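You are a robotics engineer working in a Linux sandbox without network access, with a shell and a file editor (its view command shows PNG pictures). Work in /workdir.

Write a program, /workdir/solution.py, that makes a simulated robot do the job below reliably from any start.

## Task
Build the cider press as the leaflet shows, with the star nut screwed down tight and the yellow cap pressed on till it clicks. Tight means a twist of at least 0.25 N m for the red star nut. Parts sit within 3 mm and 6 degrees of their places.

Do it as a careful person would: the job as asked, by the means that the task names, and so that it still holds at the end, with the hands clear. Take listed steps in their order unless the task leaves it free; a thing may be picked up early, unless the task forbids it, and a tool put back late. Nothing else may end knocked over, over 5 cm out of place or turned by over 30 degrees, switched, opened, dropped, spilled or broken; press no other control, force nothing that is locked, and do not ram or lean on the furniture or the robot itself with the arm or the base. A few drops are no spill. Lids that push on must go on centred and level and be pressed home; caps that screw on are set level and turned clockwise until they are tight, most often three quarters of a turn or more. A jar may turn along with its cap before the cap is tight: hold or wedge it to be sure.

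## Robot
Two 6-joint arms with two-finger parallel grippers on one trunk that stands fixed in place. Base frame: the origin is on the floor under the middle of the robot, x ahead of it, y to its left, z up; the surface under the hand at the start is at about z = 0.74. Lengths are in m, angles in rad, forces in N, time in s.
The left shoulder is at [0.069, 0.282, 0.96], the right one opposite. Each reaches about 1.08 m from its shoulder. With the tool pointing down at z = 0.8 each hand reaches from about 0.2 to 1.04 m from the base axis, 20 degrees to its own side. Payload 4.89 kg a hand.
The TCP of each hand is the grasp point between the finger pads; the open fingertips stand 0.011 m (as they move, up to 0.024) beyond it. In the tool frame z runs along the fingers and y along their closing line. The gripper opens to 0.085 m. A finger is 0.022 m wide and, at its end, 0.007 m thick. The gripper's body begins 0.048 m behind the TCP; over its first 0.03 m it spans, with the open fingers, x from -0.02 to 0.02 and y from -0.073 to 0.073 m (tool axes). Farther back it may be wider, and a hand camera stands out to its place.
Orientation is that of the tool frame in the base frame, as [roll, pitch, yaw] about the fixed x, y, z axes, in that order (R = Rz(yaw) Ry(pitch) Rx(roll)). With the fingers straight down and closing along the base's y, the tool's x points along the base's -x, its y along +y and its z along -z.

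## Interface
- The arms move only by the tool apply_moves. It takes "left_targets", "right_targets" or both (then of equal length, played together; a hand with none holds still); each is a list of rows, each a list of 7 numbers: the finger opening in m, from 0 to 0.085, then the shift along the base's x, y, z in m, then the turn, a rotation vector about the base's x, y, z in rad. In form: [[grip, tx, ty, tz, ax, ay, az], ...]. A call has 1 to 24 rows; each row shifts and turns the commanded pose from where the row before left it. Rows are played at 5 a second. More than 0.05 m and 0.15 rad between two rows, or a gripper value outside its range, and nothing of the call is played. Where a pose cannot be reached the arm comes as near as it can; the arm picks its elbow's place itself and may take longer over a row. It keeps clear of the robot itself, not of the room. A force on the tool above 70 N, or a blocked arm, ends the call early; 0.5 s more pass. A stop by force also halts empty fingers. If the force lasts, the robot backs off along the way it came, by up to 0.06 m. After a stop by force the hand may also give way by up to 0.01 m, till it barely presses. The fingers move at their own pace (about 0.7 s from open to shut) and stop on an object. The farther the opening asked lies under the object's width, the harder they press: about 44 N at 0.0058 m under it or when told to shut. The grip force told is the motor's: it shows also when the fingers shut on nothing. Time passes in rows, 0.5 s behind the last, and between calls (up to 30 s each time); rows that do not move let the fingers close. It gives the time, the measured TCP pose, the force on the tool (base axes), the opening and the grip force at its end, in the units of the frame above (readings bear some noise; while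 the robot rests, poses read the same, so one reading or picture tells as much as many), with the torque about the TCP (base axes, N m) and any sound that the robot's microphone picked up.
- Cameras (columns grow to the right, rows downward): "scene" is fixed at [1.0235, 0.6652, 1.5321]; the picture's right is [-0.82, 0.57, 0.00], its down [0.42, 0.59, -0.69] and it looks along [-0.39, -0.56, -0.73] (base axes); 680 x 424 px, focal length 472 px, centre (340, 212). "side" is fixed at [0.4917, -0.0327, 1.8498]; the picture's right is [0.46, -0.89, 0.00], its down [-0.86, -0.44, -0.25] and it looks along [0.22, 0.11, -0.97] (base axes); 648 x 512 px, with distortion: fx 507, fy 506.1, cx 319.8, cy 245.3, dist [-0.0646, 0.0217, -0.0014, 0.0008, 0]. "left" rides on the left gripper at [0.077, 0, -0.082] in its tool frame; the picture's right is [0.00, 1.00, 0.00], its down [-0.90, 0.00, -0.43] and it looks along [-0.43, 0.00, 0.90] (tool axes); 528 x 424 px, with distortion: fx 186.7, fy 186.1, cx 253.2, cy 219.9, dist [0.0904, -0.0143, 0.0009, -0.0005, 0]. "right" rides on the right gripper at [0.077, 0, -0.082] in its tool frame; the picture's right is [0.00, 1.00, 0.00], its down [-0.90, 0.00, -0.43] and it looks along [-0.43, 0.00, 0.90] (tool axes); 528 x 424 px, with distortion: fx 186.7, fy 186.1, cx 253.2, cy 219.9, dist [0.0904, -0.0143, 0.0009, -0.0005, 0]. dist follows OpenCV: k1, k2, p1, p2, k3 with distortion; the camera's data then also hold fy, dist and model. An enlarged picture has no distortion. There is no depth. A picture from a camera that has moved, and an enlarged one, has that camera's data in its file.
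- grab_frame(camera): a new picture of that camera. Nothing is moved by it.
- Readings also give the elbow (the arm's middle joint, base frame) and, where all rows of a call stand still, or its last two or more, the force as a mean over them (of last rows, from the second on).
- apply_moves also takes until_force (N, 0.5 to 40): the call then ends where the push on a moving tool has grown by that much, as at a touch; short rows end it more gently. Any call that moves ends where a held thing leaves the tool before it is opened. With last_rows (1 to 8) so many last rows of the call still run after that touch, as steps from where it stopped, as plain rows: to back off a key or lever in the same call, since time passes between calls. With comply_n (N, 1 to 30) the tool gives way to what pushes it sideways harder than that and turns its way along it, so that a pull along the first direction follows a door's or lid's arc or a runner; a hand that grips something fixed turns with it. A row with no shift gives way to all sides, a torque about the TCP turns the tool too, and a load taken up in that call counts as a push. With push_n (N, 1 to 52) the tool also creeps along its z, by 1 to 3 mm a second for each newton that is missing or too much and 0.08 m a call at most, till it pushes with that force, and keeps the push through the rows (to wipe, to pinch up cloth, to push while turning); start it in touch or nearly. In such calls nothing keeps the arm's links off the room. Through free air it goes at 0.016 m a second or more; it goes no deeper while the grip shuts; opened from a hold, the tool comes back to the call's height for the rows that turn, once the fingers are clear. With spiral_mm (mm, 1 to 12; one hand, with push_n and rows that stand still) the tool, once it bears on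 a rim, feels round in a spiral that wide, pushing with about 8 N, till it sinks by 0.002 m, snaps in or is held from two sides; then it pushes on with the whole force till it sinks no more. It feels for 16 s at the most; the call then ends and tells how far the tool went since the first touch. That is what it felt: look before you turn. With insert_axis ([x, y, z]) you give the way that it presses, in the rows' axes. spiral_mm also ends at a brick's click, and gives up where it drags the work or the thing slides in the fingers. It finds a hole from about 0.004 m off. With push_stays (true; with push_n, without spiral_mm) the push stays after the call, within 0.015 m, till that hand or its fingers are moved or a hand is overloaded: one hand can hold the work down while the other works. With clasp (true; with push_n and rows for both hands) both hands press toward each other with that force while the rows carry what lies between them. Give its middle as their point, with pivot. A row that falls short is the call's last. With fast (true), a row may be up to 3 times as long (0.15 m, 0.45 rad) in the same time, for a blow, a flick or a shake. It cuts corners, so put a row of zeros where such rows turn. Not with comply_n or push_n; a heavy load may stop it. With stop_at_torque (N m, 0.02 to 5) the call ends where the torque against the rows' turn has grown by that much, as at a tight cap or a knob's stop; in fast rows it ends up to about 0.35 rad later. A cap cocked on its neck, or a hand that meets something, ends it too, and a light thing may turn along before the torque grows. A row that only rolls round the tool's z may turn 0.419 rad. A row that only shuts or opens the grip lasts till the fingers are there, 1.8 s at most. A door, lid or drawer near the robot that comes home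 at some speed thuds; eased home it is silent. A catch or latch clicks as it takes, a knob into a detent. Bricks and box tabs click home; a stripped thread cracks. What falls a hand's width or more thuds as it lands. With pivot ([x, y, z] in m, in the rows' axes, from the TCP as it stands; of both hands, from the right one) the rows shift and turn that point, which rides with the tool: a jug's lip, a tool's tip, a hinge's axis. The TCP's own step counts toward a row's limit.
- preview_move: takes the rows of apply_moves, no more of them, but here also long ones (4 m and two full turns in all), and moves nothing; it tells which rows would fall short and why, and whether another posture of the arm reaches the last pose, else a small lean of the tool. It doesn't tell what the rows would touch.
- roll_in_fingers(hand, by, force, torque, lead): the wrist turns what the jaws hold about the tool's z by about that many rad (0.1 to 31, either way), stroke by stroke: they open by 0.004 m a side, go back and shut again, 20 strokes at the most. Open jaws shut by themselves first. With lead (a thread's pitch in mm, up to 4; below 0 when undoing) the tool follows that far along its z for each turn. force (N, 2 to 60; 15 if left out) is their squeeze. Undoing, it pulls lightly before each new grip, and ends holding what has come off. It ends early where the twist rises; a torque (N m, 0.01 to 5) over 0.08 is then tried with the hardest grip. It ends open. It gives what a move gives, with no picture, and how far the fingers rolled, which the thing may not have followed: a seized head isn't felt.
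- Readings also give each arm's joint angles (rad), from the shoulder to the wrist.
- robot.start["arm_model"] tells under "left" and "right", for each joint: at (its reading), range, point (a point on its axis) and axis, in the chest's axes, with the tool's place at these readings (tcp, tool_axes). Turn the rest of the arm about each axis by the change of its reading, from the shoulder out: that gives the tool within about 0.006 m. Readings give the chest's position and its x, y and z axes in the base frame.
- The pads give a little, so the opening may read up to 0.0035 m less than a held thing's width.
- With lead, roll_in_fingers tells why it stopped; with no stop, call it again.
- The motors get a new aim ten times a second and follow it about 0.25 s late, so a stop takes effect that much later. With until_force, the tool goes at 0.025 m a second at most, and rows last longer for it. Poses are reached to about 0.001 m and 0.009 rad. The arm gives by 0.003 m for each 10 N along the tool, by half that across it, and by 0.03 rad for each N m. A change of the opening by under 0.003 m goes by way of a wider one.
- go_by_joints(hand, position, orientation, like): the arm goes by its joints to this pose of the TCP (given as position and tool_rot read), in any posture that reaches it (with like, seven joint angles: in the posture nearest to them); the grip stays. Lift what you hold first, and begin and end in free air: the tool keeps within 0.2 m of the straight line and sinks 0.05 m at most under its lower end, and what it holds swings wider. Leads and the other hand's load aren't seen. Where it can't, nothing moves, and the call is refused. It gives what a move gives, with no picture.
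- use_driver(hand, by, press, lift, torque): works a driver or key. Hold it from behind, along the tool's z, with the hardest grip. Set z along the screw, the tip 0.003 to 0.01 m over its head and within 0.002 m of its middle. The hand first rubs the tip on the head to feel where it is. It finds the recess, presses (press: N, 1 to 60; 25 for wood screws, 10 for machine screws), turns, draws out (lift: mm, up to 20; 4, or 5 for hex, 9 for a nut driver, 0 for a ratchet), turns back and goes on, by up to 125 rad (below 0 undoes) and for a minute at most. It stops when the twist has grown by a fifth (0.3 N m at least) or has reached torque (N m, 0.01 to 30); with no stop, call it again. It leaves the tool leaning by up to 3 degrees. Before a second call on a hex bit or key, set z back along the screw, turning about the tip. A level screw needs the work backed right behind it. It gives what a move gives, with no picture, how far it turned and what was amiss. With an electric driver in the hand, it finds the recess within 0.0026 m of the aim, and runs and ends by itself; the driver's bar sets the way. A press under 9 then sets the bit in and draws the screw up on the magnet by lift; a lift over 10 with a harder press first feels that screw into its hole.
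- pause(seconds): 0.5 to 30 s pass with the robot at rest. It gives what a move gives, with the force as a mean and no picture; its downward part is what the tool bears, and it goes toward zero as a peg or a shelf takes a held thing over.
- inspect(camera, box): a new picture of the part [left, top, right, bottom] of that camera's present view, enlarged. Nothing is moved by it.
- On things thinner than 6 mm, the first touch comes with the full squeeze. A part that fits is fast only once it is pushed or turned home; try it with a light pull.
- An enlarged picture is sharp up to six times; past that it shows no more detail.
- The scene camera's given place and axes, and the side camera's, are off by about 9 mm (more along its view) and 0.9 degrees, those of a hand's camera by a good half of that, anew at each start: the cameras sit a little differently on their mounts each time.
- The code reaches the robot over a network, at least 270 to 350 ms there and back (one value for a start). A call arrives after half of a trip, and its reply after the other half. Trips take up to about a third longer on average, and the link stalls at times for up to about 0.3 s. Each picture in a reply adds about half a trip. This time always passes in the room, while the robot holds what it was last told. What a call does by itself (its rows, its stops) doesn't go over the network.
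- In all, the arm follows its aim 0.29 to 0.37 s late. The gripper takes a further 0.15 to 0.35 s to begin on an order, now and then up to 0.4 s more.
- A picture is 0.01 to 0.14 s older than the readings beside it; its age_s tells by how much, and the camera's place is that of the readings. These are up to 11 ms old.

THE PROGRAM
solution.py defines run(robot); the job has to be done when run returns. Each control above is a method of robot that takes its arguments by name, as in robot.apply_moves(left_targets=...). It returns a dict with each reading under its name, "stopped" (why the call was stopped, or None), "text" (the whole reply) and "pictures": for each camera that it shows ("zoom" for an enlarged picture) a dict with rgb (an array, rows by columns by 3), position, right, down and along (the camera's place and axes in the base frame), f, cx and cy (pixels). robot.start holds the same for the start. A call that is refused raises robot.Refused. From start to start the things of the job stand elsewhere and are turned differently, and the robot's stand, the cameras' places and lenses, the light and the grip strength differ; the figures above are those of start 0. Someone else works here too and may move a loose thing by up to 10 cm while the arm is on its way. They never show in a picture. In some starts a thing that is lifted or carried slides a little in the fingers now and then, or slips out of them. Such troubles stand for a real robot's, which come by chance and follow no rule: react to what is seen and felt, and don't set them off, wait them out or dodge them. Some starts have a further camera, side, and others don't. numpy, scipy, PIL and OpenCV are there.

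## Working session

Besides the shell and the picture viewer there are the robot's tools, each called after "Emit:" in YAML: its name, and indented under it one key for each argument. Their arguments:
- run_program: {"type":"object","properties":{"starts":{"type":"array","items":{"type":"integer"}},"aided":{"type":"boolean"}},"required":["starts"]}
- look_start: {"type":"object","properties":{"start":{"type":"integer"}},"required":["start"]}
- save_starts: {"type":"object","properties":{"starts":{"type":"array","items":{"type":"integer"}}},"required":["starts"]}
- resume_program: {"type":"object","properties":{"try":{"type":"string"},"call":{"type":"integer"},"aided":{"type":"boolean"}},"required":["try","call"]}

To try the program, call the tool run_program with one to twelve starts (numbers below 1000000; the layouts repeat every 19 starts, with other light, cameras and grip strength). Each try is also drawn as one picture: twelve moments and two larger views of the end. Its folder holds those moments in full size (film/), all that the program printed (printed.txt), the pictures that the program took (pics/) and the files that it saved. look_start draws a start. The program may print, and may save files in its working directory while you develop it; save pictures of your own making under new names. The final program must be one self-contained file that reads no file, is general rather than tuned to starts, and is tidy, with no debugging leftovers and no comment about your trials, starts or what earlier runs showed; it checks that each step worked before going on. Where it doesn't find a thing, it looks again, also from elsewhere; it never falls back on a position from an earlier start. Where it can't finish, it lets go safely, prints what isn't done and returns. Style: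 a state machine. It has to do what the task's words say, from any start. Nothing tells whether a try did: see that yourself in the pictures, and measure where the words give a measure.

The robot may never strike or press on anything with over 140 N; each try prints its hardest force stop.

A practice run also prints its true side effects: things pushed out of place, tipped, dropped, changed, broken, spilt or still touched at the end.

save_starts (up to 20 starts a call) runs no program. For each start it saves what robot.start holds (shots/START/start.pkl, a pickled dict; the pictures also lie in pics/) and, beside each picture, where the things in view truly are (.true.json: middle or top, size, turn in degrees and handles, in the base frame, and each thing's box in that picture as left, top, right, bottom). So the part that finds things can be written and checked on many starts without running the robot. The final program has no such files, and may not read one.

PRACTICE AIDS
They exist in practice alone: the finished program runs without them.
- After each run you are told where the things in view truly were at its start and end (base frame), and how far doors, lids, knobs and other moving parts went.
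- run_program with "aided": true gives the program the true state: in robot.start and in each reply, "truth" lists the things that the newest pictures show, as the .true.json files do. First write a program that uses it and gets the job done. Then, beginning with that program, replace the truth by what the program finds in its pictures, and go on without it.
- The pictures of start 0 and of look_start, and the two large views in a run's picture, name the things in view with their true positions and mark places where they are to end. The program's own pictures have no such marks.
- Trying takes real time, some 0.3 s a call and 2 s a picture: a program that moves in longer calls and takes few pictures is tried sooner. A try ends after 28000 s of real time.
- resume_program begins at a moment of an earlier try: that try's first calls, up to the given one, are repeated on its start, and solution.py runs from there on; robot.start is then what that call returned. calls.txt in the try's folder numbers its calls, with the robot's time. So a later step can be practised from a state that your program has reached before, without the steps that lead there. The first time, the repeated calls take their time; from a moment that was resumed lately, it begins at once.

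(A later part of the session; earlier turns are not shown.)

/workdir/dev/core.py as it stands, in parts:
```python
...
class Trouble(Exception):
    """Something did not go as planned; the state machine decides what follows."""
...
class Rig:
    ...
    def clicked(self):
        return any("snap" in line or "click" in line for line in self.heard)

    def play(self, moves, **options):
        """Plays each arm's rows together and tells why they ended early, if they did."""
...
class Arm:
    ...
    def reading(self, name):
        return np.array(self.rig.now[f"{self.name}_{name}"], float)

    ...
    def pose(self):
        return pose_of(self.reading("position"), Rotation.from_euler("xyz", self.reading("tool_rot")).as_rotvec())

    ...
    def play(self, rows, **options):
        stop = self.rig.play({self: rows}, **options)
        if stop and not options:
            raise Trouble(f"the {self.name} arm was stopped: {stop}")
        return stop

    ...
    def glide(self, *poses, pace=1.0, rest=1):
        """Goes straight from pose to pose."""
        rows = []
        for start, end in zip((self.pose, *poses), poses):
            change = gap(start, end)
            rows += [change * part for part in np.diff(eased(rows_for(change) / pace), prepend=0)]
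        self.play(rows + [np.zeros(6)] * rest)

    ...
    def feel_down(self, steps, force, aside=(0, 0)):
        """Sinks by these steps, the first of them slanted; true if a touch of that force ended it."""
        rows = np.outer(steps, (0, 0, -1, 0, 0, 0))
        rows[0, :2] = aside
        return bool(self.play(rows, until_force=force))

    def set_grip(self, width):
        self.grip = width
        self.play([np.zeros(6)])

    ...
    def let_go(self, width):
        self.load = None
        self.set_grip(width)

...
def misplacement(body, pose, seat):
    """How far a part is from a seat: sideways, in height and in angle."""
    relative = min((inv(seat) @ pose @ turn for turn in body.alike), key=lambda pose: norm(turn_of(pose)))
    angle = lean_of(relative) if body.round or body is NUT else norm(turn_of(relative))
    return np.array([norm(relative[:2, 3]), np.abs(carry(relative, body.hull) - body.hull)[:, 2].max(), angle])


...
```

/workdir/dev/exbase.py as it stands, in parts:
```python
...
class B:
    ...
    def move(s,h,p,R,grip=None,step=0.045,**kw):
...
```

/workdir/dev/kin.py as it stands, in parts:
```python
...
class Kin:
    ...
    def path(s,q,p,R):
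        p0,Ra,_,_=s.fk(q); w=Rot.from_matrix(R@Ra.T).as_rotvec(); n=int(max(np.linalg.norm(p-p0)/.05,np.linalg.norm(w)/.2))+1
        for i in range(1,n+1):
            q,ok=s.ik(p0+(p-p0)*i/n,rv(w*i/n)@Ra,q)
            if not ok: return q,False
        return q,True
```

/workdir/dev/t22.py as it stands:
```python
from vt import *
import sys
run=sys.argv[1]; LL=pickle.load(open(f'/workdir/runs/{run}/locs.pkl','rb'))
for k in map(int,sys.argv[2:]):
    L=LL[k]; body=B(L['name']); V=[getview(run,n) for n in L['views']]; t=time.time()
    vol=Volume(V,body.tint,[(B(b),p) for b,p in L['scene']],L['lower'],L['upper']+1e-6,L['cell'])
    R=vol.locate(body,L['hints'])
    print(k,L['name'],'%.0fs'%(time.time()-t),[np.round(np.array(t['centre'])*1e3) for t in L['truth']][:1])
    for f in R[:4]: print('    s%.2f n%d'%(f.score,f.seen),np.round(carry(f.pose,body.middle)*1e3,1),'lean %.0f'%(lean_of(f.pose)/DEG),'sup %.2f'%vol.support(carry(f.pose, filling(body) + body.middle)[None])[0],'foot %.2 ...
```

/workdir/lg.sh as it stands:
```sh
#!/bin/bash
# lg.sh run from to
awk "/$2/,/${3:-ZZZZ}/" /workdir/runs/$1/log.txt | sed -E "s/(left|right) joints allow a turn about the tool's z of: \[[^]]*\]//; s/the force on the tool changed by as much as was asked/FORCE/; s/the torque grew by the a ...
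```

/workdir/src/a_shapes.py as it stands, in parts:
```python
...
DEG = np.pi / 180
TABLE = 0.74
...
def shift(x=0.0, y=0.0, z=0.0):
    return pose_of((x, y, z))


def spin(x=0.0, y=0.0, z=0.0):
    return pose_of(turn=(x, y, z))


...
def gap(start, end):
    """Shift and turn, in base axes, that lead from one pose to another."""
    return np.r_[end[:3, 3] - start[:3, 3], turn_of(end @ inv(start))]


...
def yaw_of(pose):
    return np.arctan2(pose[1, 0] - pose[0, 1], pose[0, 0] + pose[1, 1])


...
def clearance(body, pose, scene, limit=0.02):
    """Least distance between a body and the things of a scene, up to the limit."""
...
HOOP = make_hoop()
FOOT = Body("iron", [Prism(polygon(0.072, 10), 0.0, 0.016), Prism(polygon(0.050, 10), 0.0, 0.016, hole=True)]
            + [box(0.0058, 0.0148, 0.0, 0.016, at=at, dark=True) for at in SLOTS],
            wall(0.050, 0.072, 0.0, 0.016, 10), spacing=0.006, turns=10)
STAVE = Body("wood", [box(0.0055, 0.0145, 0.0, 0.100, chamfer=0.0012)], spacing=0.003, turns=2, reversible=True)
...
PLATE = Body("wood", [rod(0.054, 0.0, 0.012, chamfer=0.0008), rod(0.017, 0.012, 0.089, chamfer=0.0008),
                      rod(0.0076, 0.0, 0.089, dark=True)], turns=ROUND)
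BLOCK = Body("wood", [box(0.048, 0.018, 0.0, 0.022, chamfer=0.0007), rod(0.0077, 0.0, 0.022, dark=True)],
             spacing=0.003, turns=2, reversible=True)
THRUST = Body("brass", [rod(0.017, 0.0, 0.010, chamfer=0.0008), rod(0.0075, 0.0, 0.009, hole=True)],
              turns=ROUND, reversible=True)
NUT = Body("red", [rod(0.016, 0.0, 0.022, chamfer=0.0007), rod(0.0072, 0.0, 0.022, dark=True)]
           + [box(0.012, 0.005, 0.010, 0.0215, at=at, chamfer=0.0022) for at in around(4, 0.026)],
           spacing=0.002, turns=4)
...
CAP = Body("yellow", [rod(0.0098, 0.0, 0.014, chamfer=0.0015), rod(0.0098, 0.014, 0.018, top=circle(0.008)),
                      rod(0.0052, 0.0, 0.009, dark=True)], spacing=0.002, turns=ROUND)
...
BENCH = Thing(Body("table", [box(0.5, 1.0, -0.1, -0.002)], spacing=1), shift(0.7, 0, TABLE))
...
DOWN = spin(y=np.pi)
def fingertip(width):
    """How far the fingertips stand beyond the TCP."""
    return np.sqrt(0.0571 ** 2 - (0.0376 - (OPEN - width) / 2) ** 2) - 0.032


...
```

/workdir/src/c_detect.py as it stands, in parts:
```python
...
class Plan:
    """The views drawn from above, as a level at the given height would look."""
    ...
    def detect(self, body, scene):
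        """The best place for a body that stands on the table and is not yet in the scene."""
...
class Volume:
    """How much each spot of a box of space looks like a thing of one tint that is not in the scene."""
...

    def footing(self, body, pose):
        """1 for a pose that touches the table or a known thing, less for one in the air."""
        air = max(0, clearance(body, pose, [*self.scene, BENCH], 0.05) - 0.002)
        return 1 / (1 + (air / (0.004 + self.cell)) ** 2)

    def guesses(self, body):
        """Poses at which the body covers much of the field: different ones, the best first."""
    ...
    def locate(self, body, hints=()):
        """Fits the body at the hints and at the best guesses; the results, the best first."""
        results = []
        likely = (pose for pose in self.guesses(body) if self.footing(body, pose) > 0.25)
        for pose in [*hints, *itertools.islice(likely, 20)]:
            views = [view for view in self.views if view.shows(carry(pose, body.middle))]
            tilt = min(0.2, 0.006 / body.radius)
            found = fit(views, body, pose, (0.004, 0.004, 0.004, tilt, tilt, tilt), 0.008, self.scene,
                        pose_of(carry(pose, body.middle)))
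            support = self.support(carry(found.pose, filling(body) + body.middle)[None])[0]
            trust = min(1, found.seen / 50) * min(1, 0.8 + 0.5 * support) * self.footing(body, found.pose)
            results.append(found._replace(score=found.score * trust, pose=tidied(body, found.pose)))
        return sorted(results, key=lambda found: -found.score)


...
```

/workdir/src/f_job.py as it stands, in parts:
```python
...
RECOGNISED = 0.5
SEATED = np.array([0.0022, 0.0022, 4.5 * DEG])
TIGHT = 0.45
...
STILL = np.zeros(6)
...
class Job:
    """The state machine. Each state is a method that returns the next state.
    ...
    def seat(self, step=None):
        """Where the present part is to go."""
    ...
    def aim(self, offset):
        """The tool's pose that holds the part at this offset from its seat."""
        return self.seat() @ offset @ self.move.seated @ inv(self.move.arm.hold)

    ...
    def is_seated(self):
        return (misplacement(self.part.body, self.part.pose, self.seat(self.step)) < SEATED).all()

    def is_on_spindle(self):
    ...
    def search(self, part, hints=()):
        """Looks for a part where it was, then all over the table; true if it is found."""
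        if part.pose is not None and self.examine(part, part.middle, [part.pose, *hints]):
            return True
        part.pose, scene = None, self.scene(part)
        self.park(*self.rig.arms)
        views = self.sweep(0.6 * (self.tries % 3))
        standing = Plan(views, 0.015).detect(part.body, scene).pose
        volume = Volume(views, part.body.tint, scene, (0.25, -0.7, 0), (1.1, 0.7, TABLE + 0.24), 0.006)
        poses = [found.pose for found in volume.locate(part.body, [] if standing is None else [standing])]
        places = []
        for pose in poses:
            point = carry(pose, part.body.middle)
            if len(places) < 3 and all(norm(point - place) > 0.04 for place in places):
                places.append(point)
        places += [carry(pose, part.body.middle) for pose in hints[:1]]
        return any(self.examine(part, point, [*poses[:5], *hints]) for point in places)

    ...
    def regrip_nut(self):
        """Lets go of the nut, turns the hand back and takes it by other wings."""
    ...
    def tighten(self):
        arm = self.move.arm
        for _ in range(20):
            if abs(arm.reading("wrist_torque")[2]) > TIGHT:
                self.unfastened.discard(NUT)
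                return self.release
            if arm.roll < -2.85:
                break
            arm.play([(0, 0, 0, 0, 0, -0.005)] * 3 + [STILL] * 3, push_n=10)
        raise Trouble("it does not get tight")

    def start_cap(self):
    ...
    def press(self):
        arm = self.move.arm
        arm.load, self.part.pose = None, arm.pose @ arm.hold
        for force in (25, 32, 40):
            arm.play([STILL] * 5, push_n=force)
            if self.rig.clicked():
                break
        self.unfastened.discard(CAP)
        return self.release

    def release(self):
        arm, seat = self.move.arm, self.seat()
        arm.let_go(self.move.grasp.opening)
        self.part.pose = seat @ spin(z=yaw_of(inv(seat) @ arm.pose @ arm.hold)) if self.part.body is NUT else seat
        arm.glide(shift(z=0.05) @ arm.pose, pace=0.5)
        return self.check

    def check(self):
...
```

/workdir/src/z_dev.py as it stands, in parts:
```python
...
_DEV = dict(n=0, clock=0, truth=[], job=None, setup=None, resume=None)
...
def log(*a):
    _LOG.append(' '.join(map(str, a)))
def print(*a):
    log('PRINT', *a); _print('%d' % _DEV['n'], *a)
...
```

View /workdir/s1.png

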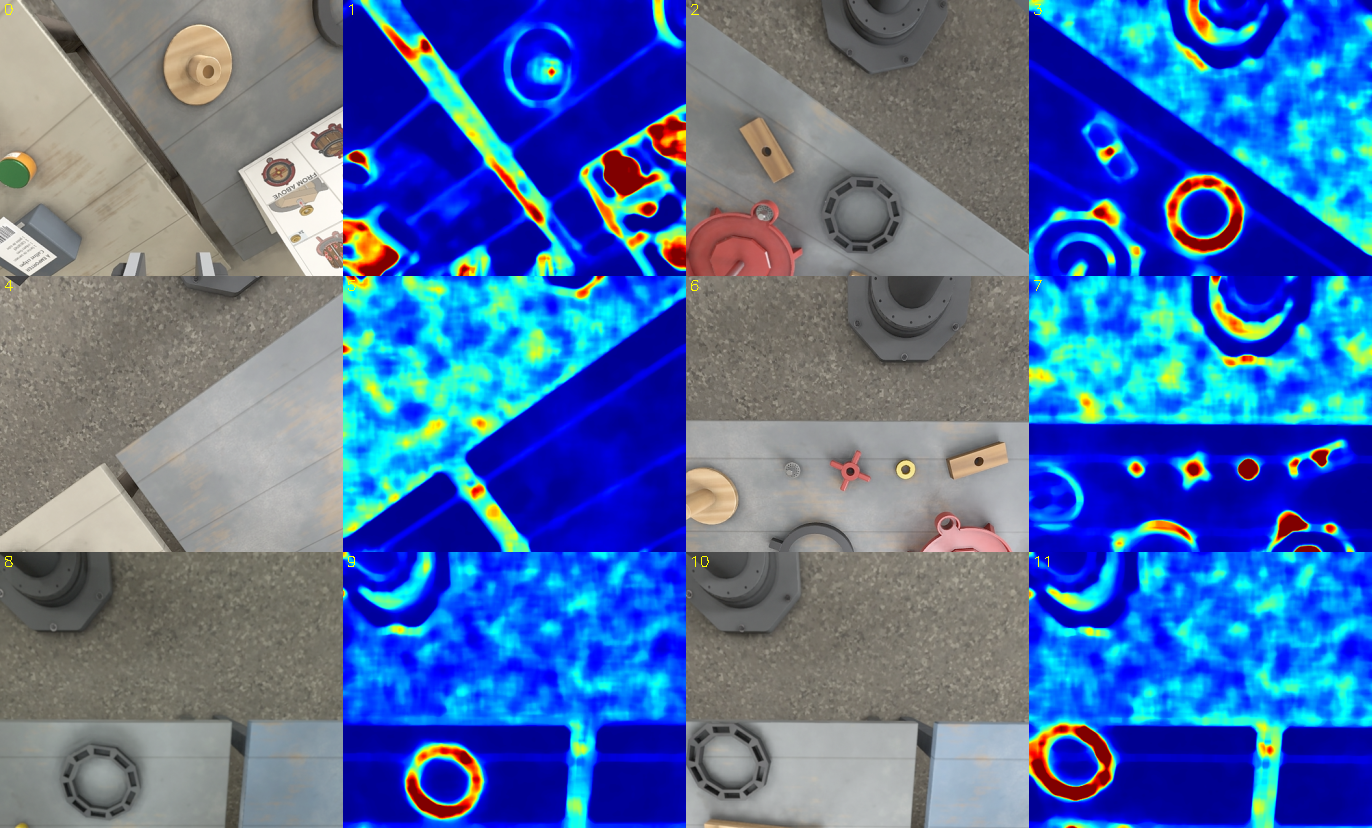

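```bash
cd /workdir; cat > dev/ed.py <<'E'
def sub(f,a,b):
    f='/workdir/src/'+f if '/' not in f else f
    s=open(f).read(); assert s.count(a)==1,(f,s.count(a),a); open(f,'w').write(s.replace(a,b))
E
python3 - <<'E'
import sys; sys.path.insert(0,'dev')
from ed import sub
sub('c_detect.py','''    def footing(self, body, pose):
        """1 for a pose that touches the table or a known thing, less for one in the air."""
        air = max(0, clearance(body, pose, [*self.scene, BENCH], 0.05) - 0.002)
        return 1 / (1 + (air / (0.004 + self.cell)) ** 2)
''','''    def footing(self, body, pose):
        """1 for a pose in which the body can rest; less for one in the air, or for an iron ring on edge."""
        air = max(0, clearance(body, pose, [*self.scene, BENCH], 0.05) - 0.002)
        flat = min(1, 0.2 + 1.2 * abs(pose[2, 2])) if body.tint == "iron" else 1
        return flat / (1 + (air / (0.004 + self.cell)) ** 2)
''')
sub('c_detect.py','''            trust = min(1, found.seen / 50) * min(1, 0.8 + 0.5 * support) * self.footing(body, found.pose)
''','''            trust = min(1, found.seen / 50, 0.8 + support / 2 + found.seen / 5000) * self.footing(body, found.pose)
''')
sub('a_shapes.py','spacing=0.006, turns=10)','spacing=0.006, turns=10, reversible=True)')
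sub('f_job.py','''        standing = Plan(views, 0.015).detect(part.body, scene).pose
        volume = Volume(views, part.body.tint, scene, (0.25, -0.7, 0), (1.1, 0.7, TABLE + 0.24), 0.006)
        poses = [found.pose for found in volume.locate(part.body, [] if standing is None else [standing])]
        places = []
''','''        standing = Plan(views, 0.015).detect(part.body, scene)
        volume = Volume(views, part.body.tint, scene, (0.25, -0.7, 0), (1.1, 0.7, TABLE + 0.24), 0.006)
        poses = [standing.pose] * int(standing.score > RECOGNISED) + [found.pose for found in volume.locate(part.body)]
        places = []
''')
sub('f_job.py','''        return (misplacement(self.part.body, self.part.pose, self.seat(self.step)) < SEATED).all()
''','''        limits = SEATED * min(1, 0.75 + 0.1 * self.tries)
        return (misplacement(self.part.body, self.part.pose, self.seat(self.step)) < limits).all()
''')
sub('f_job.py','SEATED = np.array([0.0022, 0.0022, 4.5 * DEG])','SEATED = np.array([0.003, 0.003, 6 * DEG])')
sub('f_job.py','''        for _ in range(20):
            if abs(arm.reading("wrist_torque")[2]) > TIGHT:
                self.unfastened.discard(NUT)
                return self.release
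            if arm.roll < -2.85:
                break
            arm.play([(0, 0, 0, 0, 0, -0.005)] * 3 + [STILL] * 3, push_n=10)
        raise Trouble("it does not get tight")
''','''        while arm.roll > -2.88:
            arm.play([(0, 0, 0, 0, 0, -0.02)] * 2 + [STILL] * 2)
            if arm.reading("wrist_torque")[2] > TIGHT:
                self.unfastened.discard(NUT)
                return self.release
        self.regrip_nut()
        return self.screw
''')
sub('f_job.py','''        for force in (25, 32, 40):
            arm.play([STILL] * 5, push_n=force)
            if self.rig.clicked():
                break
        self.unfastened.discard(CAP)
        return self.release
''','''        if not self.rig.clicked():
            arm.let_go(self.move.grasp.opening)
            above = self.seat() @ shift(z=0.035 + fingertip(0))
            arm.glide(shift(z=0.04) @ arm.pose, shift(*above[:3, 3]) @ spin(z=yaw_of(arm.pose @ DOWN)) @ DOWN, pace=0.5)
            arm.set_grip(0.0)
            arm.feel_down([0.002] * 12, 4)
        for force in (25, 35, 45):
            if not self.rig.clicked():
                arm.play([STILL] * 5, push_n=force)
        if not self.rig.clicked():
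            raise Trouble("it does not click")
        self.unfastened.discard(CAP)
        return self.release
''')
sub('f_job.py','''        arm, seat = self.move.arm, self.seat()
        arm.let_go(self.move.grasp.opening)
''','''        arm, seat = self.move.arm, self.seat()
        for _ in range(3):
            if self.part.body is HOOP and norm(gap(arm.pose, self.aim(np.eye(4)))[:2]) > 0.0006:
                arm.glide(self.aim(np.eye(4)))
        arm.let_go(self.move.grasp.opening)
''')
E
cat > dev/x5.py <<'E'
def _setup(j):
    j.steps = [s for s in j.steps if s.body in (FOOT, PLATE, BLOCK, THRUST, NUT, CAP)]
_DEV['setup'] = _setup
_tighten = Job.tighten
def _ti(s):
    arm = s.move.arm
    for _ in range(2): arm.play([STILL] * 3)
    r = _tighten(s)
    log('EXPERIMENT')
    for k in range(30):
        arm.play([(0, 0, 0, 0, 0, -0.025)] * 2 + [STILL] * 2)
        if any('crack' in h for h in s.rig.heard) or arm.roll < -2.9 or arm.reading('wrist_torque')[2] > 2: break
    return r
Job.tighten = _ti
def _sc(s):
    s.rig.heard.clear(); s.move.arm.feel_down([0.0015] * 12, 3); return True
Job.start_cap = _sc
E
python3 build.py dev/x5.py; cd dev; python3 t22.py 011_start38 1 14 15 | cut -c1-100
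```

```text
1 FOOT 11s [array([569., 236., 748.])]
    s0.63 n731 [568.4 235.  748. ] lean 0 sup 0.48 foot 1.00
    s0.63 n730 [568.3 234.9 748. ] lean 0 sup 0.52 foot 1.00
    s0.56 n733 [568.3 236.5 748. ] lean 0 sup 0.49 foot 1.00
    s0.41 n659 [567.8 235.4 748. ] lean 0 sup 0.50 foot 1.00
14 HOOP 6s [array([750.,  96., 880.])]
    s0.72 n1441 [750.5  95.8 880.4] lean 0 sup -0.29 foot 1.00
    s0.72 n1441 [750.5  95.8 880.4] lean 0 sup -0.29 foot 1.00
    s0.72 n1441 [750.5  95.9 880.5] lean 0 sup -0.29 foot 1.00
    s0.36 n36 [749.9 103.7 762.3] lean 2 sup 0.00 foot 1.00
15 HOOP 12s [array([750.,  96., 880.])]
    s0.47 n305 [1029.1  101.9  860.1] lean 137 sup 0.07 foot 1.00
    s0.25 n224 [ 559.8 -488.5  811.1] lean 98 sup 0.40 foot 0.36
    s0.25 n256 [ 856.1 -486.7  825.7] lean 98 sup 0.30 foot 0.36
    s0.25 n220 [ 890.  -486.3  831.6] lean 98 sup 0.26 foot 0.36
```

Emit:
run_program:
  starts: [38]
  aided: true

```text
start 38: the program ran to its end; ended at 616 s after 221 calls; force stops 0; side effects: none; picture: runs/013_start38/film.png
truly, at the start (base frame, m): cider press pan middle [0.736, 0.096, 0.848], turned -86.0 degrees; slotted foot ring middle [0.518, 0.295, 0.748], turned 176.0 degrees; oak stave middle [0.671, 0.486, 0.796], turned -81.0 degrees; oak stave middle [0.678, 0.442, 0.796], turned -81.0 degrees; oak stave middle [0.684, 0.399, 0.796], turned -81.0 degrees; oak stave middle [0.691, 0.355, 0.796], turned -81.0 degrees; oak stave middle [0.698, 0.312, 0.796], turned -81.0 degrees; oak stave middle [0.724, 0.494, 0.796], turned -81.0 degrees; oak stave middle [0.731, 0.451, 0.796], turned -81.0 degrees; oak stave middle [0.738, 0.407, 0.796], turned -81.0 degrees; oak stave middle [0.745, 0.364, 0.796], turned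 -81.0 degrees; oak stave middle [0.751, 0.32, 0.796], turned -81.0 degrees; top hoop middle [0.776, -0.109, 0.748], turned -8.0 degrees; pressing plate middle [0.723, -0.366, 0.785], turned -106.0 degrees; pressure block middle [0.56, 0.042, 0.751], turned -119.0 degrees; thrust ring middle [0.562, -0.16, 0.745], turned 6.0 degrees
truly, at the end (base frame, m): cider press pan middle [0.736, 0.096, 0.848], turned -86.0 degrees; slotted foot ring middle [0.748, 0.097, 0.793], turned 94.0 degrees; oak stave middle [0.671, 0.486, 0.796], turned -81.0 degrees; oak stave middle [0.678, 0.442, 0.796], turned -81.0 degrees; oak stave middle [0.684, 0.399, 0.796], turned -81.0 degrees; oak stave middle [0.691, 0.355, 0.796], turned -81.0 degrees; oak stave middle [0.698, 0.312, 0.796], turned -81.0 degrees; oak stave middle [0.724, 0.494, 0.796], turned -81.0 degrees; oak stave middle [0.731, 0.451, 0.796], turned -81.0 degrees; oak stave middle [0.738, 0.407, 0.796], turned -81.0 degrees; oak stave middle [0.745, 0.364, 0.796], turned -81.0 degrees; oak stave middle [0.751, 0.32, 0.796], turned -81.0 degrees; top hoop middle [0.776, -0.109, 0.748], turned -8.0 degrees; pressing plate middle [0.747, 0.096, 0.845], turned -72.0 degrees; pressure block middle [0.747, 0.097, 0.901], turned 94.0 degrees; thrust ring middle [0.748, 0.097, 0.917], turned 19.0 degrees
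190 star nut: it does not seem to sit right
end t616 calls 221
```

```bash
cd /workdir; ./lg.sh 013_start38 '== screw' 'ZZZ' | grep -v "fit PAN" | cut -c1-215 | awk '/== screw/{c=0} {print}' | tail -n +38 | head -120 | sed -E 's/ F\[[^]]*\]//; s/ n4 g0 sum//'
```

```text
 #144 fit NUT s0.72 n260 [747.0 97.7 927.5 y148.8 l0.0] d(-0.4 0.9 -0.2 | 0 0 0) 
 #145 t409 r n3 g85 sum(-0.2 0.3 -19.5 | -0.2 -0.1 -0.2) -> [747.5 97.2 949.9] y-31.1 w85.2 gf0 T[-0.01 -0.01 0. ] 
 #146 t411 r n1 g0 sum(0 0 0 | 0 0 0) -> [747.5 97.1 950.1] y-31.3 w75.9 gf34 T[ 0.01 -0.02 -0.03] 
 #147 t416 r n18 g0 sum(0 0 0 | 0 0 -138.7) {'push_n': 5, 'stop_at_torque': 0.2} -> [747.9 97. 949.5] y-170.0 w75.9 gf35 T[ 0.05 -0.14 0.03] 
 #148 t420 r n17 g0 sum(0 0 0 | 0 0 -131.0) {'push_n': 5, 'stop_at_torque': 0.2} -> [747.4 96.7 949.2] y58.9 w75.9 gf35 T[0.01 0.05 0.04] 
 #149 t422 r n1 g85 sum(0 0 0 | 0 0 0) -> [747.5 96.7 949.3] y58.8 w85.2 gf0 T[ 0.01 -0.03 0. ] 
 #150 t424 r n1 g85 sum(-0.1 0 21.9 | 0.1 0 0.1) -> [745.9 98.3 969.2] y58.8 w85.2 gf0 T[-0.02 -0.01 0. ] 
 #151 t428 r n15 g85 sum(0 0 0 | 0 0 270.0) -> [746.4 96.9 967.7] y-31.2 w85.2 gf0 T[0. 0. 0.03] 
 #152 fit NUT s0.73 n260 [747.3 97.4 926.6 y149.0 l0.0] d(-0.1 0.7 -0.6 | 0 0 0.1) 
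 #153 t430 r n3 g85 sum(0.9 0.5 -19.1 | 0 0.1 0.2) -> [747.4 97.1 948.4] y-30.8 w85.2 gf0 T[-0.03 0. -0.03] 
 #154 t432 r n1 g0 sum(0 0 0 | 0 0 0) -> [747.4 96.9 948.6] y-30.8 w76.0 gf34 T[ 0.01 0.01 -0.01] 
 #155 t437 r n18 g0 sum(0 0 0 | 0 0 -138.9) {'push_n': 5, 'stop_at_torque': 0.2} -> [747.5 96.9 947.9] y-169.8 w76.0 gf34 T[-0.03 0.04 0.05] 
 #156 t442 r n17 g0 sum(0 0 0 | 0 0 -131.2) {'push_n': 5, 'stop_at_torque': 0.2} -> [747.4 96.8 947.3] y59.0 w76.0 gf35 T[-0.37 -0.78 -0.05] 
 #157 t444 r n1 g85 sum(0 0 0 | 0 0 0) -> [747.4 96.8 947.2] y58.9 w85.2 gf0 T[-0.02 -0.01 0.02] 
 #158 t445 r n1 g85 sum(0 0.1 22.1 | -0.1 0 0.1) -> [747.5 97.7 965.7] y58.9 w85.2 gf0 T[ 0. -0.02 0. ] 
 #159 t449 r n15 g85 sum(0 0 0 | 0 0 270.0) -> [746.8 97.4 966.8] y-30.9 w85.2 gf0 T[-0.01 0.02 -0.02] 
 #160 fit NUT s0.73 n260 [747.2 97.7 925.0 y148.8 l0.0] d(-0.2 0.8 -0.2 | 0 0 -0.2) 
 #161 t451 r n3 g85 sum(0.4 0.3 -19.7 | 0.1 0 -0.3) -> [747.5 98.5 946.7] y-30.9 w85.2 gf0 T[-0.02 -0.03 -0.01] 
 #162 t453 r n1 g0 sum(0 0 0 | 0 0 0) -> [746.7 97.5 947.4] y-31.2 w76.2 gf35 T[-0.47 0.13 0.02] 
 #163 t458 r n18 g0 sum(0 0 0 | 0 0 -138.7) {'push_n': 5, 'stop_at_torque': 0.2} -> [748.3 97.1 945.8] y-169.8 w76.2 gf35 T[-0.6 -0.12 -0.05] 
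 #164 t462 r n17 g0 sum(0 0 0 | 0 0 -131.0) {'push_n': 5, 'stop_at_torque': 0.2} -> [747.3 96.5 944.4] y59.3 w76.2 gf35 T[0.26 0.32 0.05] 
 #165 t465 r n1 g85 sum(0 0 0 | 0 0 0) -> [747.3 96.5 944.1] y59.2 w85.1 gf0 T[0.01 0.02 0.02] 
 #166 t466 r n1 g85 sum(-0.1 0 22.3 | 0.1 -0.4 0.1) -> [747.3 98.4 964.4] y59.2 w85.1 gf0 T[ 0. -0.01 -0.01] 
 #167 t470 r n15 g85 sum(0 0 0 | 0 0 270.0) -> [746.6 98. 963.9] y-30.6 w85.1 gf0 T[0. 0. 0.] 
 #168 fit NUT s0.72 n260 [747.2 97.5 924.1 y149.5 l0.0] d(0 1.0 1.7 | 0 0 0.2) 
 #169 t473 r n3 g85 sum(0.6 -0.5 -17.8 | 0.2 0.2 0.1) -> [747.5 98.2 946.2] y-30.6 w85.1 gf0 T[0.02 0.01 0. ] 
 #170 t475 r n1 g0 sum(0 0 0 | 0 0 0) -> [747.3 97. 946.8] y-30.6 w75.9 gf35 T[ 0.57 -0.46 0.01] 
 #171 t480 r n18 g0 sum(0 0 0 | 0 0 -139.1) {'push_n': 5, 'stop_at_torque': 0.2} -> [748.1 97.1 945.3] y-169.8 w75.9 gf34 T[-0.36 0.05 -0.04] 
 #172 t484 r n17 g0 sum(0 0 0 | 0 0 -131.3) {'push_n': 5, 'stop_at_torque': 0.2} -> [747.5 96.7 943.9] y73.0 w75.9 gf34 T[-0.12 -0.44 -0.27] row 17 : TORQUE 
 #173 t486 r n3 g0 sum(0 0 0 | 0 0 0) -> [747.5 96.7 943.8] y74.2 w75.9 gf34 T[-0.13 0.12 0.22] 
 #174 t487 r n3 g0 sum(0 0 0 | 0 0 0) -> [747.5 96.7 943.7] y74.3 w75.9 gf34 T[-0.15 -0.44 -0.09] 
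== tighten star nut #174 t487 cpu57
 #175 t489 r(0 0 0 | 0 0 -2.3) -> [747.5 96.7 943.5] y72.1 w75.9 gf34 T[-0.12 0.1 0.31] 
 #176 t491 r(0 0 0 | 0 0 -2.3) -> [747.6 96.8 943.5] y69.9 w75.9 gf34 T[ 0.15 0.16 -0.07] 
 #177 t493 r(0 0 0 | 0 0 -2.3) -> [747.6 96.7 943.7] y67.8 w75.9 gf34 T[ 0.37 0.7 -0.01] 
 #178 t495 r(0 0 0 | 0 0 -2.3) -> [747.6 96.7 943.8] y65.4 w75.9 gf35 T[-0.32 -0.52 0.23] 
 #179 t496 r(0 0 0 | 0 0 -2.3) -> [747.5 96.6 943.5] y63.3 w75.9 gf34 T[0.26 0.6 0.51] 
EXPERIMENT
 #180 t498 r(0 0 0 | 0 0 -2.9) -> [747.4 96.5 943.3] y60.5 w75.9 gf34 T[0.19 0.19 0.18] 
 #181 t500 r(0 0 0 | 0 0 -2.9) -> [747.3 96.4 943.4] y57.9 w75.9 gf35 T[0.17 0.17 0.21] 
 #182 t502 r(0 0 0 | 0 0 -2.9) -> [747.3 96.5 943.7] y55.2 w76.3 gf35 T[0.26 0.3 0.76] 
 #183 t505 r(0 0 0 | 0 0 -2.9) -> [747.4 96.6 944. ] y52.3 w76.3 gf35 T[-0.29 -0.36 0.68] 
 #184 t506 r(0 0 0 | 0 0 -2.9) -> [747.5 96.7 944.1] y50.2 w76.3 gf35 T[0.18 0.14 0.99] 
 #185 t509 r(0 0 0 | 0 0 -2.9) -> [747.5 96.7 944.1] y46.2 w76.3 gf35 T[0.38 0.42 0.16] 
 #186 t511 r(0 0 0 | 0 0 -2.9) -> [747.5 96.8 943.9] y43.6 w76.3 gf35 T[0.14 0.13 0.5 ] 
 #187 t513 r(0 0 0 | 0 0 -2.9) -> [747.5 96.7 943.7] y40.5 w76.2 gf34 T[0.16 0.21 0.3 ] 
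== release star nut #187 t513 cpu57
 #188 t514 r n1 g85 sum(0 0 0 | 0 0 0) -> [747.5 96.7 943.7] y39.8 w85.3 gf0 T[ 0.02 -0.04 -0.01] 
 #189 t517 r n5 g85 sum(0 0 50.0 | 0 0 0) -> [748.2 96.7 994.3] y39.8 w85.3 gf0 T[-0.03 -0.01 0. ] 
== check star nut #189 t517 cpu57
 #190 fit NUT s0.38 n255 [747.9 97.2 924.1 y-139.5 l0.3] d(0 -0.1 0.9 | -0.2 -0.2 0.6) 
PRINT star nut: it does not seem to sit right
== recover star nut #190 t517 cpu58
 #191 t520 r n4 g85 sum(0 0 30.0 | 0 0 0) -> [ 747. 97.6 1023.6] y39.8 w85.3 gf0 T[-0.02 -0.03 0.02] 
== find star nut #191 t520 cpu58
 #192 t524 r n15 g85 sum(-10.5 -545.8 142.6 | 0.1 -0.3 55.8) -> [ 737.1 -448.6 1166.7] y95.5 w85.3 gf0 T[0.03 0.01 0.01] 
 #193 t528 r n15 g85 sum(-336.5 -231.8 -6.2 | -0.1 -0.1 55.8) -> [ 399.8 -681.9 1161.3] y151.2 w85.3 gf0 T[ 0.01 0. -0.01] 
 #194 t532 l n13 g85 sum(291.7 -188.4 37.2 | -8.3 -2.9 -92.4) -> [ 691.6 490.3 1196.3] y116.6 w85.4 gf0 T[0.01 0.05 0.01] 
 #195 t536 l n13 g85 sum(80.2 -355.9 -69.8 | -10.8 -3.3 -76.3) -> [ 772.8 135.2 1128.7] y39.3 w85.4 gf0 T[-0.01 0.01 -0.04] 
 #197 t540 l n14 g85 sum(-51.2 4.1 -0.7 | -0.4 -3.4 82.7) -> [ 721.8 138.1 1127.2] y122.0 w85.4 gf0 T[ 0.01 -0.03 0.03] 
 #199 t545 l n15 g85 sum(-17.6 -64.0 0.8 | 4.7 -1.2 85.9) -> [ 703.2 73.4 1128.4] y-152.2 w85.4 gf0 T[0.02 0.02 0. ] 
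 #201 t549 l n15 g85 sum(22.6 -1.4 -0.4 | 1.3 3.5 83.2) -> [ 725.3 72.2 1126.8] y-69.1 w85.4 gf0 T[ 0.03 -0.03 0.04] 
 #202 LOCATE0 NUT cpu17 s0.59 n1029 [747.6 96.7 932.6 y142.8 l0.9] s0.59 n1029 [747.6 96.7 932.6 y-127.2 l0.9] s0.59 n1034 [747.5 96.7 932.7 y142.9 l1.1]
 misplacement [0.78 1.2 0.98]
== pick yellow cap #202 t549 cpu79
 plan yellow cap 
 left tilt 0 w20 early 1.0
 #203 t575 l n18 g34 sum(141.7 187.6 -312.9 | -19.5 6.5 -109.6) -> [866.5 259.7 813.8] y-179.8 w33.2 gf0 T[-0.07 -0.01 -0.01] 
 #204 fit CAP s0.83 n69 [867.2 260.0 739.9 y0 l0.0] d(0.2 0.2 -0.1 | 0 0 0) 
 #205 t577 l n1 g34 sum(0.7 0.3 -18.0 | 0.1 0.2 -0.2) -> [867.1 259.9 795.6] y179.8 w33.2 gf0 T[-0.01 -0.02 -0.02] 
 #206 t580 l n1 g34 sum(0 0 -27.0 | 0 0 0) {'until_force': 8} -> [867.5 260. 768.9] y179.7 w33.2 gf0 T[ 0.02 -0.03 -0.02] 
 #207 t581 l n1 g0 sum(0 0 0 | 0 0 0) -> [867.5 260. 768.7] y179.7 w20.2 gf35 T[-0.02 -0.06 -0.01] 
 #208 t583 l(0 0 30.0 | 0 0 0) -> [868.5 259.8 799.4] y179.7 w20.2 gf35 T[0.06 0. 0. ] 
== place yellow cap #208 t583 cpu80
 #209 t588 l n17 g0 sum(-121.7 -162.8 197.6 | 0 -0.2 -5.9) -> [746.9 97.8 995.9] y174.2 w20.2 gf34 T[-0.01 0.01 0. ] 
 #210 fit CAP s0.71 n33 [746.4 98.1 966.8 y-5.8 l0.1] d(0.3 0.3 0.3 | -0.1 -0.1 0) 
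 #210 fit CAP s0.75 n33 [747.4 98.0 965.4 y-5.8 l0.3] d(-0.7 0.2 1.7 | -0.2 -0.2 0) 
 #211 t591 l n2 g0 sum(0.3 -0.9 -8.2 | -0.2 -0.1 -0.6) -> [747. 98. 988.4] y173.7 w20.2 gf35 T[-0.02 -0.01 -0.03] 
 #212 t593 l n12 g0 sum(0 0 -18.0 | 0 0 0) {'until_force': 3} -> [747.1 97. 982.1] y173.7 w20.2 gf35 T[-0.01 -0.02 0.01] row 8 : FORCE 
 height 7.4 off (-0.1 0.1 7.4 | -0.1 -0.1 0.1)
== press yellow cap #212 t593 cpu81
 #213 t595 l n1 g34 sum(0 0 0 | 0 0 0) -> [746.1 96.7 982.1] y173.7 w33.8 gf0 T[0.01 0.02 0.02] 
 #214 t597 l n6 g34 sum(0.4 0.5 23.3 | 0.4 0.2 0) -> [ 746.1 97.6 1006.4] y173.7 w33.8 gf0 T[-0.01 -0.04 0.02] 
 #215 t599 l n1 g0 sum(0 0 0 | 0 0 0) -> [ 746.1 97.6 1006.5] y173.7 w0.1 gf28 T[0. 0. 0.02] 
 #216 t602 l n12 g0 sum(0 0 -24.0 | 0 0 0) {'until_force': 4} -> [747.8 96.6 988.9] y173.7 w0.1 gf25 T[ 0.01 -0.02 0.01] row 11 : FORCE 
 #217 t604 l n5 g0 sum(0 0 0 | 0 0 0) {'push_n': 25} -> [747.9 96.6 987.4] y173.7 w0.1 gf25 T[0.02 0.07 0. ] heard: snap
== release yellow cap #217 t604 cpu81
 #218 t606 l n1 g34 sum(0 0 0 | 0 0 0) -> [748. 96.7 987.7] y173.7 w33.9 gf0 T[-0.01 -0.04 -0.01] 
 #219 t608 l n5 g34 sum(0 0 50.0 | 0 0 0) -> [ 747.8 97.3 1024.2] y173.7 w33.9 gf0 T[ 0.03 -0.02 0.02] 
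== check yellow cap #219 t608 cpu81
 #220 fit CAP s0.82 n69 [746.8 97.2 946.9 y-86.3 l0.4] d(0 0.2 1.3 | 0.6 0.2 0) 
 misplacement [0.47 1.42 0.63]
== finish #220 t608 cpu82
 #221 t616 l n23 g34 sum(-347.8 582.7 135.8 | -0.3 -0.1 34.9) -> [ 398.6 680.1 1160.7] y-151.8 w33.9 gf0 T[ 0.03 -0.04 0.01] 
```

```bash
cd /workdir; cat > solution.py <<'E'
import numpy as np
np.set_printoptions(precision=2,suppress=True)
def run(robot):
    out=open('exp.txt','w')
    def mv(g,rows,**k):
        r=robot.apply_moves(right_targets=[[g,*x] for x in rows],**k); return r
    Z=[0]*6
    def reads(tag,g,n=5):
        T=[]
        for _ in range(n):
            r=mv(g,[Z]*2); T.append(r['right_wrist_torque'])
        T=np.array(T); print(tag,'Tz',T[:,2],'sd',T.std(0),'y%.1f w%.1f gf%.0f z%.1f'%(np.degrees(r['right_tool_rot'][2]),r['right_width']*1e3,r['right_grasp_force'],r['right_position'][2]*1e3),file=out,flush=True)
        return r
    reads('hard',0)
    for _ in range(3):
        r=robot.pause(seconds=1.5); print('pause',r['right_wrist_torque'],file=out)
    print(r['text'],file=out)
    reads('light2.5',0.0735); reads('light1.5',0.0745)
    mv(.085,[Z]); mv(.085,[[0,0,.022,0,0,0],Z]); mv(.085,[[0,0,0,0,0,np.pi/4*3/20]]*20+[Z]); mv(.041,[Z])
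    r=mv(.041,[[0,0,-.0025,0,0,0]]*8,until_force=6); print(r['stopped'],r['right_position'],file=out)
    reads('gaps',.041,3)
    for k in range(34):
        r=mv(.041,[[0,0,0,0,0,-.03]]*2); h=[l for l in r['text'].split('\n') if 'heard' in l]
        r=reads('step %d %s'%(k,h),.041,2)
        if h: break
    reads('end',.041,3)
E
```

```text
(no output)
```

Emit:
resume_program:
  try: "013_start38"
  call: 172

```text
start 38: the program ran to its end; ended at 674 s after 131 calls; force stops 0; side effects: press nut is still touched; picture: runs/014_start38/film.png
truly, at the start (base frame, m): cider press pan middle [0.736, 0.096, 0.848], turned -86.0 degrees; slotted foot ring middle [0.518, 0.295, 0.748], turned 176.0 degrees; oak stave middle [0.671, 0.486, 0.796], turned -81.0 degrees; oak stave middle [0.678, 0.442, 0.796], turned -81.0 degrees; oak stave middle [0.684, 0.399, 0.796], turned -81.0 degrees; oak stave middle [0.691, 0.355, 0.796], turned -81.0 degrees; oak stave middle [0.698, 0.312, 0.796], turned -81.0 degrees; oak stave middle [0.724, 0.494, 0.796], turned -81.0 degrees; oak stave middle [0.731, 0.451, 0.796], turned -81.0 degrees; oak stave middle [0.738, 0.407, 0.796], turned -81.0 degrees; oak stave middle [0.745, 0.364, 0.796], turned -81.0 degrees; oak stave middle [0.751, 0.32, 0.796], turned -81.0 degrees; top hoop middle [0.776, -0.109, 0.748], turned -8.0 degrees; pressing plate middle [0.723, -0.366, 0.785], turned -106.0 degrees; pressure block middle [0.56, 0.042, 0.751], turned -119.0 degrees; thrust ring middle [0.562, -0.16, 0.745], turned 6.0 degrees
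truly, at the end (base frame, m): cider press pan middle [0.74, 0.107, 0.848], turned -140.0 degrees; slotted foot ring middle [0.748, 0.097, 0.793], turned 39.0 degrees; oak stave middle [0.671, 0.486, 0.796], turned -81.0 degrees; oak stave middle [0.678, 0.442, 0.796], turned -81.0 degrees; oak stave middle [0.684, 0.399, 0.796], turned -81.0 degrees; oak stave middle [0.691, 0.355, 0.796], turned -81.0 degrees; oak stave middle [0.698, 0.312, 0.796], turned -81.0 degrees; oak stave middle [0.724, 0.494, 0.796], turned -81.0 degrees; oak stave middle [0.731, 0.451, 0.796], turned -81.0 degrees; oak stave middle [0.738, 0.407, 0.796], turned -81.0 degrees; oak stave middle [0.745, 0.364, 0.796], turned -81.0 degrees; oak stave middle [0.751, 0.32, 0.796], turned -81.0 degrees; top hoop middle [0.776, -0.109, 0.748], turned -8.0 degrees; pressing plate middle [0.747, 0.098, 0.845], turned -126.0 degrees; pressure block middle [0.748, 0.098, 0.901], turned 39.0 degrees; thrust ring middle [0.748, 0.098, 0.917], turned -35.0 degrees
```

```bash
cd /workdir; cut -c1-220 runs/014_start38/exp.txt | grep -v "^left\|^chest"; ./lg.sh 013_start38 '== check thrust' 'ZZZ' | grep "fit PAN" | cut -c1-170
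```

```text
hard Tz [ 0.08  0.14  0.2  -0.01 -0.15] sd [0.58 0.13 0.12] y170.9 w76.4 gf35 z944.8
pause [0.77, -0.09, -0.05]
pause [-0.72, 0.1, 0.09]
pause [-0.86, 0.14, -0.05]
clock: 486.7
right_position: [0.7481, 0.0969, 0.9448]
right_tool_rot: [3.138, 0.009, 2.983]
right_contact_force: [0.3, 0.6, 0.5]
right_mean force: [0.0, 0.35, 0.7]
right_wrist_torque: [-0.86, 0.14, -0.05]
right_width: 0.0764
right_grasp_force: 34.5
right_joint angles: [0.489, 0.993, 0.0, 0.593, 1.595, 1.574, 0.648]
right_elbow: [0.3701, -0.2458, 1.1917]
light2.5 Tz [ 0.01 -0.02  0.01  0.02 -0.02] sd [0.15 0.03 0.02] y170.9 w76.4 gf8 z944.7
light1.5 Tz [-0.02  0.02  0.   -0.01 -0.01] sd [0.05 0.02 0.01] y170.9 w76.4 gf4 z944.6
None [0.7488, 0.0962, 0.9471]
gaps Tz [0.02 0.05 0.01] sd [0.   0.02 0.02] y-54.0 w41.7 gf0 z947.3
step 0 [] Tz [0.   0.02] sd [0.01 0.01 0.01] y-57.6 w41.7 gf0 z946.5
step 1 [] Tz [0.14 0.15] sd [0.02 0.04 0.  ] y-60.9 w42.0 gf2 z946.8
step 2 [] Tz [0.21 0.18] sd [0.01 0.03 0.01] y-64.4 w41.9 gf3 z946.8
step 3 [] Tz [0.31 0.24] sd [0.02 0.   0.04] y-67.5 w41.9 gf3 z947.0
step 4 [] Tz [0.4  0.32] sd [0.   0.06 0.04] y-70.8 w42.3 gf4 z947.1
step 5 [] Tz [0.46 0.36] sd [0.   0.06 0.05] y-73.9 w42.7 gf5 z947.2
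step 6 [] Tz [0.66 0.49] sd [0.01 0.02 0.09] y-77.3 w43.0 gf6 z947.3
step 7 [] Tz [0.72 0.64] sd [0.02 0.01 0.04] y-80.7 w43.4 gf10 z947.3
step 8 [] Tz [0.93 0.72] sd [0.09 0.28 0.11] y-83.5 w43.6 gf11 z947.4
step 9 [] Tz [1.06 0.88] sd [0.03 0.14 0.09] y-86.8 w43.6 gf11 z947.5
step 10 [] Tz [1.15 1.04] sd [0.17 0.31 0.05] y-89.9 w44.2 gf13 z947.5
step 11 [] Tz [1.39 1.29] sd [0.09 0.14 0.05] y-93.0 w44.8 gf14 z947.5
step 12 [] Tz [1.46 1.26] sd [0.01 0.05 0.1 ] y-96.7 w45.5 gf16 z947.5
step 13 [] Tz [1.36 1.18] sd [0.04 0.05 0.09] y-100.2 w45.1 gf17 z947.3
step 14 [] Tz [1.54 1.57] sd [0.27 0.35 0.02] y-103.1 w45.4 gf18 z947.2
step 15 [] Tz [1.79 1.39] sd [0.02 0.03 0.2 ] y-106.4 w45.8 gf19 z947.2
step 16 [] Tz [1.48 1.48] sd [0.13 0.12 0.  ] y-110.0 w45.8 gf18 z947.4
step 17 [] Tz [1.48 1.54] sd [0.   0.03 0.03] y-113.5 w45.8 gf19 z947.5
step 18 [] Tz [1.91 1.6 ] sd [0.28 0.22 0.15] y-116.6 w46.2 gf20 z947.3
step 19 [] Tz [1.81 1.65] sd [0.04 0.   0.08] y-120.0 w46.2 gf21 z947.2
step 20 [] Tz [1.63 1.61] sd [0.43 0.26 0.01] y-123.4 w46.2 gf19 z947.3
step 21 [] Tz [1.47 1.35] sd [0.01 0.01 0.06] y-127.3 w45.8 gf20 z947.4
step 22 [] Tz [1.56 1.47] sd [0.34 0.17 0.05] y-130.7 w45.9 gf20 z947.3
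step 23 [] Tz [1.64 1.54] sd [0.44 0.21 0.05] y-133.9 w45.9 gf20 z947.3
step 24 [] Tz [1.39 1.58] sd [0.1  0.03 0.1 ] y-137.5 w45.9 gf19 z947.5
step 25 [] Tz [1.85 1.67] sd [0.2  0.06 0.09] y-140.9 w45.9 gf20 z947.6
step 26 [] Tz [1.47 1.37] sd [0.02 0.01 0.05] y-144.6 w45.9 gf18 z947.8
step 27 [] Tz [1.85 1.54] sd [0.04 0.05 0.16] y-147.7 w45.9 gf19 z947.6
step 28 [] Tz [1.89 1.76] sd [0.18 0.02 0.06] y-150.9 w46.3 gf20 z947.5
step 29 [] Tz [1.75 1.69] sd [0.45 0.02 0.03] y-154.4 w46.9 gf21 z947.7
step 30 [] Tz [1.73 1.49] sd [0.34 0.02 0.12] y-158.0 w46.4 gf20 z947.4
step 31 [] Tz [1.65 1.49] sd [0.45 0.04 0.08] y-161.6 w45.9 gf20 z947.7
step 32 [] Tz [1.49 1.5 ] sd [0.11 0.01 0.01] y-165.1 w45.9 gf19 z947.7
step 33 [] Tz [1.63 1.4 ] sd [0.23 0.07 0.11] y-168.5 w46.0 gf19 z947.5
end Tz [1.51 1.39 1.34] sd [0.27 0.1  0.07] y-168.7 w45.6 gf18 z947.5
 #97 fit PAN+3 s0.85 n813 [748.2 96.5 741.1 y-85.3 l0.1] d(0.3 -0.4 0.4 | 0 0 0) truth-fit [-0.5 0.3 -1.1] yaw -86.0 tilt 0
 #105 fit PAN+4 s0.85 n683 [748.0 97.0 741.2 y-85.4 l0.1] d(-0.2 0.4 0.1 | 0 0 -0.1) truth-fit [-0.3 -0.2 -1.2] yaw -86.0 tilt 0
 #190 fit PAN+4 s0.77 n750 [747.7 96.9 741.3 y-85.4 l0.2] d(-0.3 -0.1 0.1 | 0 -0.1 0) truth-fit [ 0.1 -0.2 -1.3] yaw -86.0 tilt 0
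 #196 fit PAN+4 s0.56 n2674 [747.6 96.5 740.2 y-86.3 l0.3] d(-0.1 -0.3 -1.1 | 0 -0.1 -0.9) truth-fit [ 0.5 0. -0.2] yaw -86.0 tilt 0
 #210 fit PAN+5 s0.77 n829 [747.7 96.4 739.6 y-86.3 l0.3] d(0.1 -0.2 -0.7 | -0.1 0 -0.1) truth-fit [0.4 0. 0.5] yaw -86.0 tilt 0
 #220 fit PAN+5 s0.75 n872 [748.0 97.0 739.6 y-86.3 l0.3] d(0.3 0.6 0 | 0 0 0) truth-fit [ 0.1 -0.6 0.5] yaw -86.0 tilt 0
```

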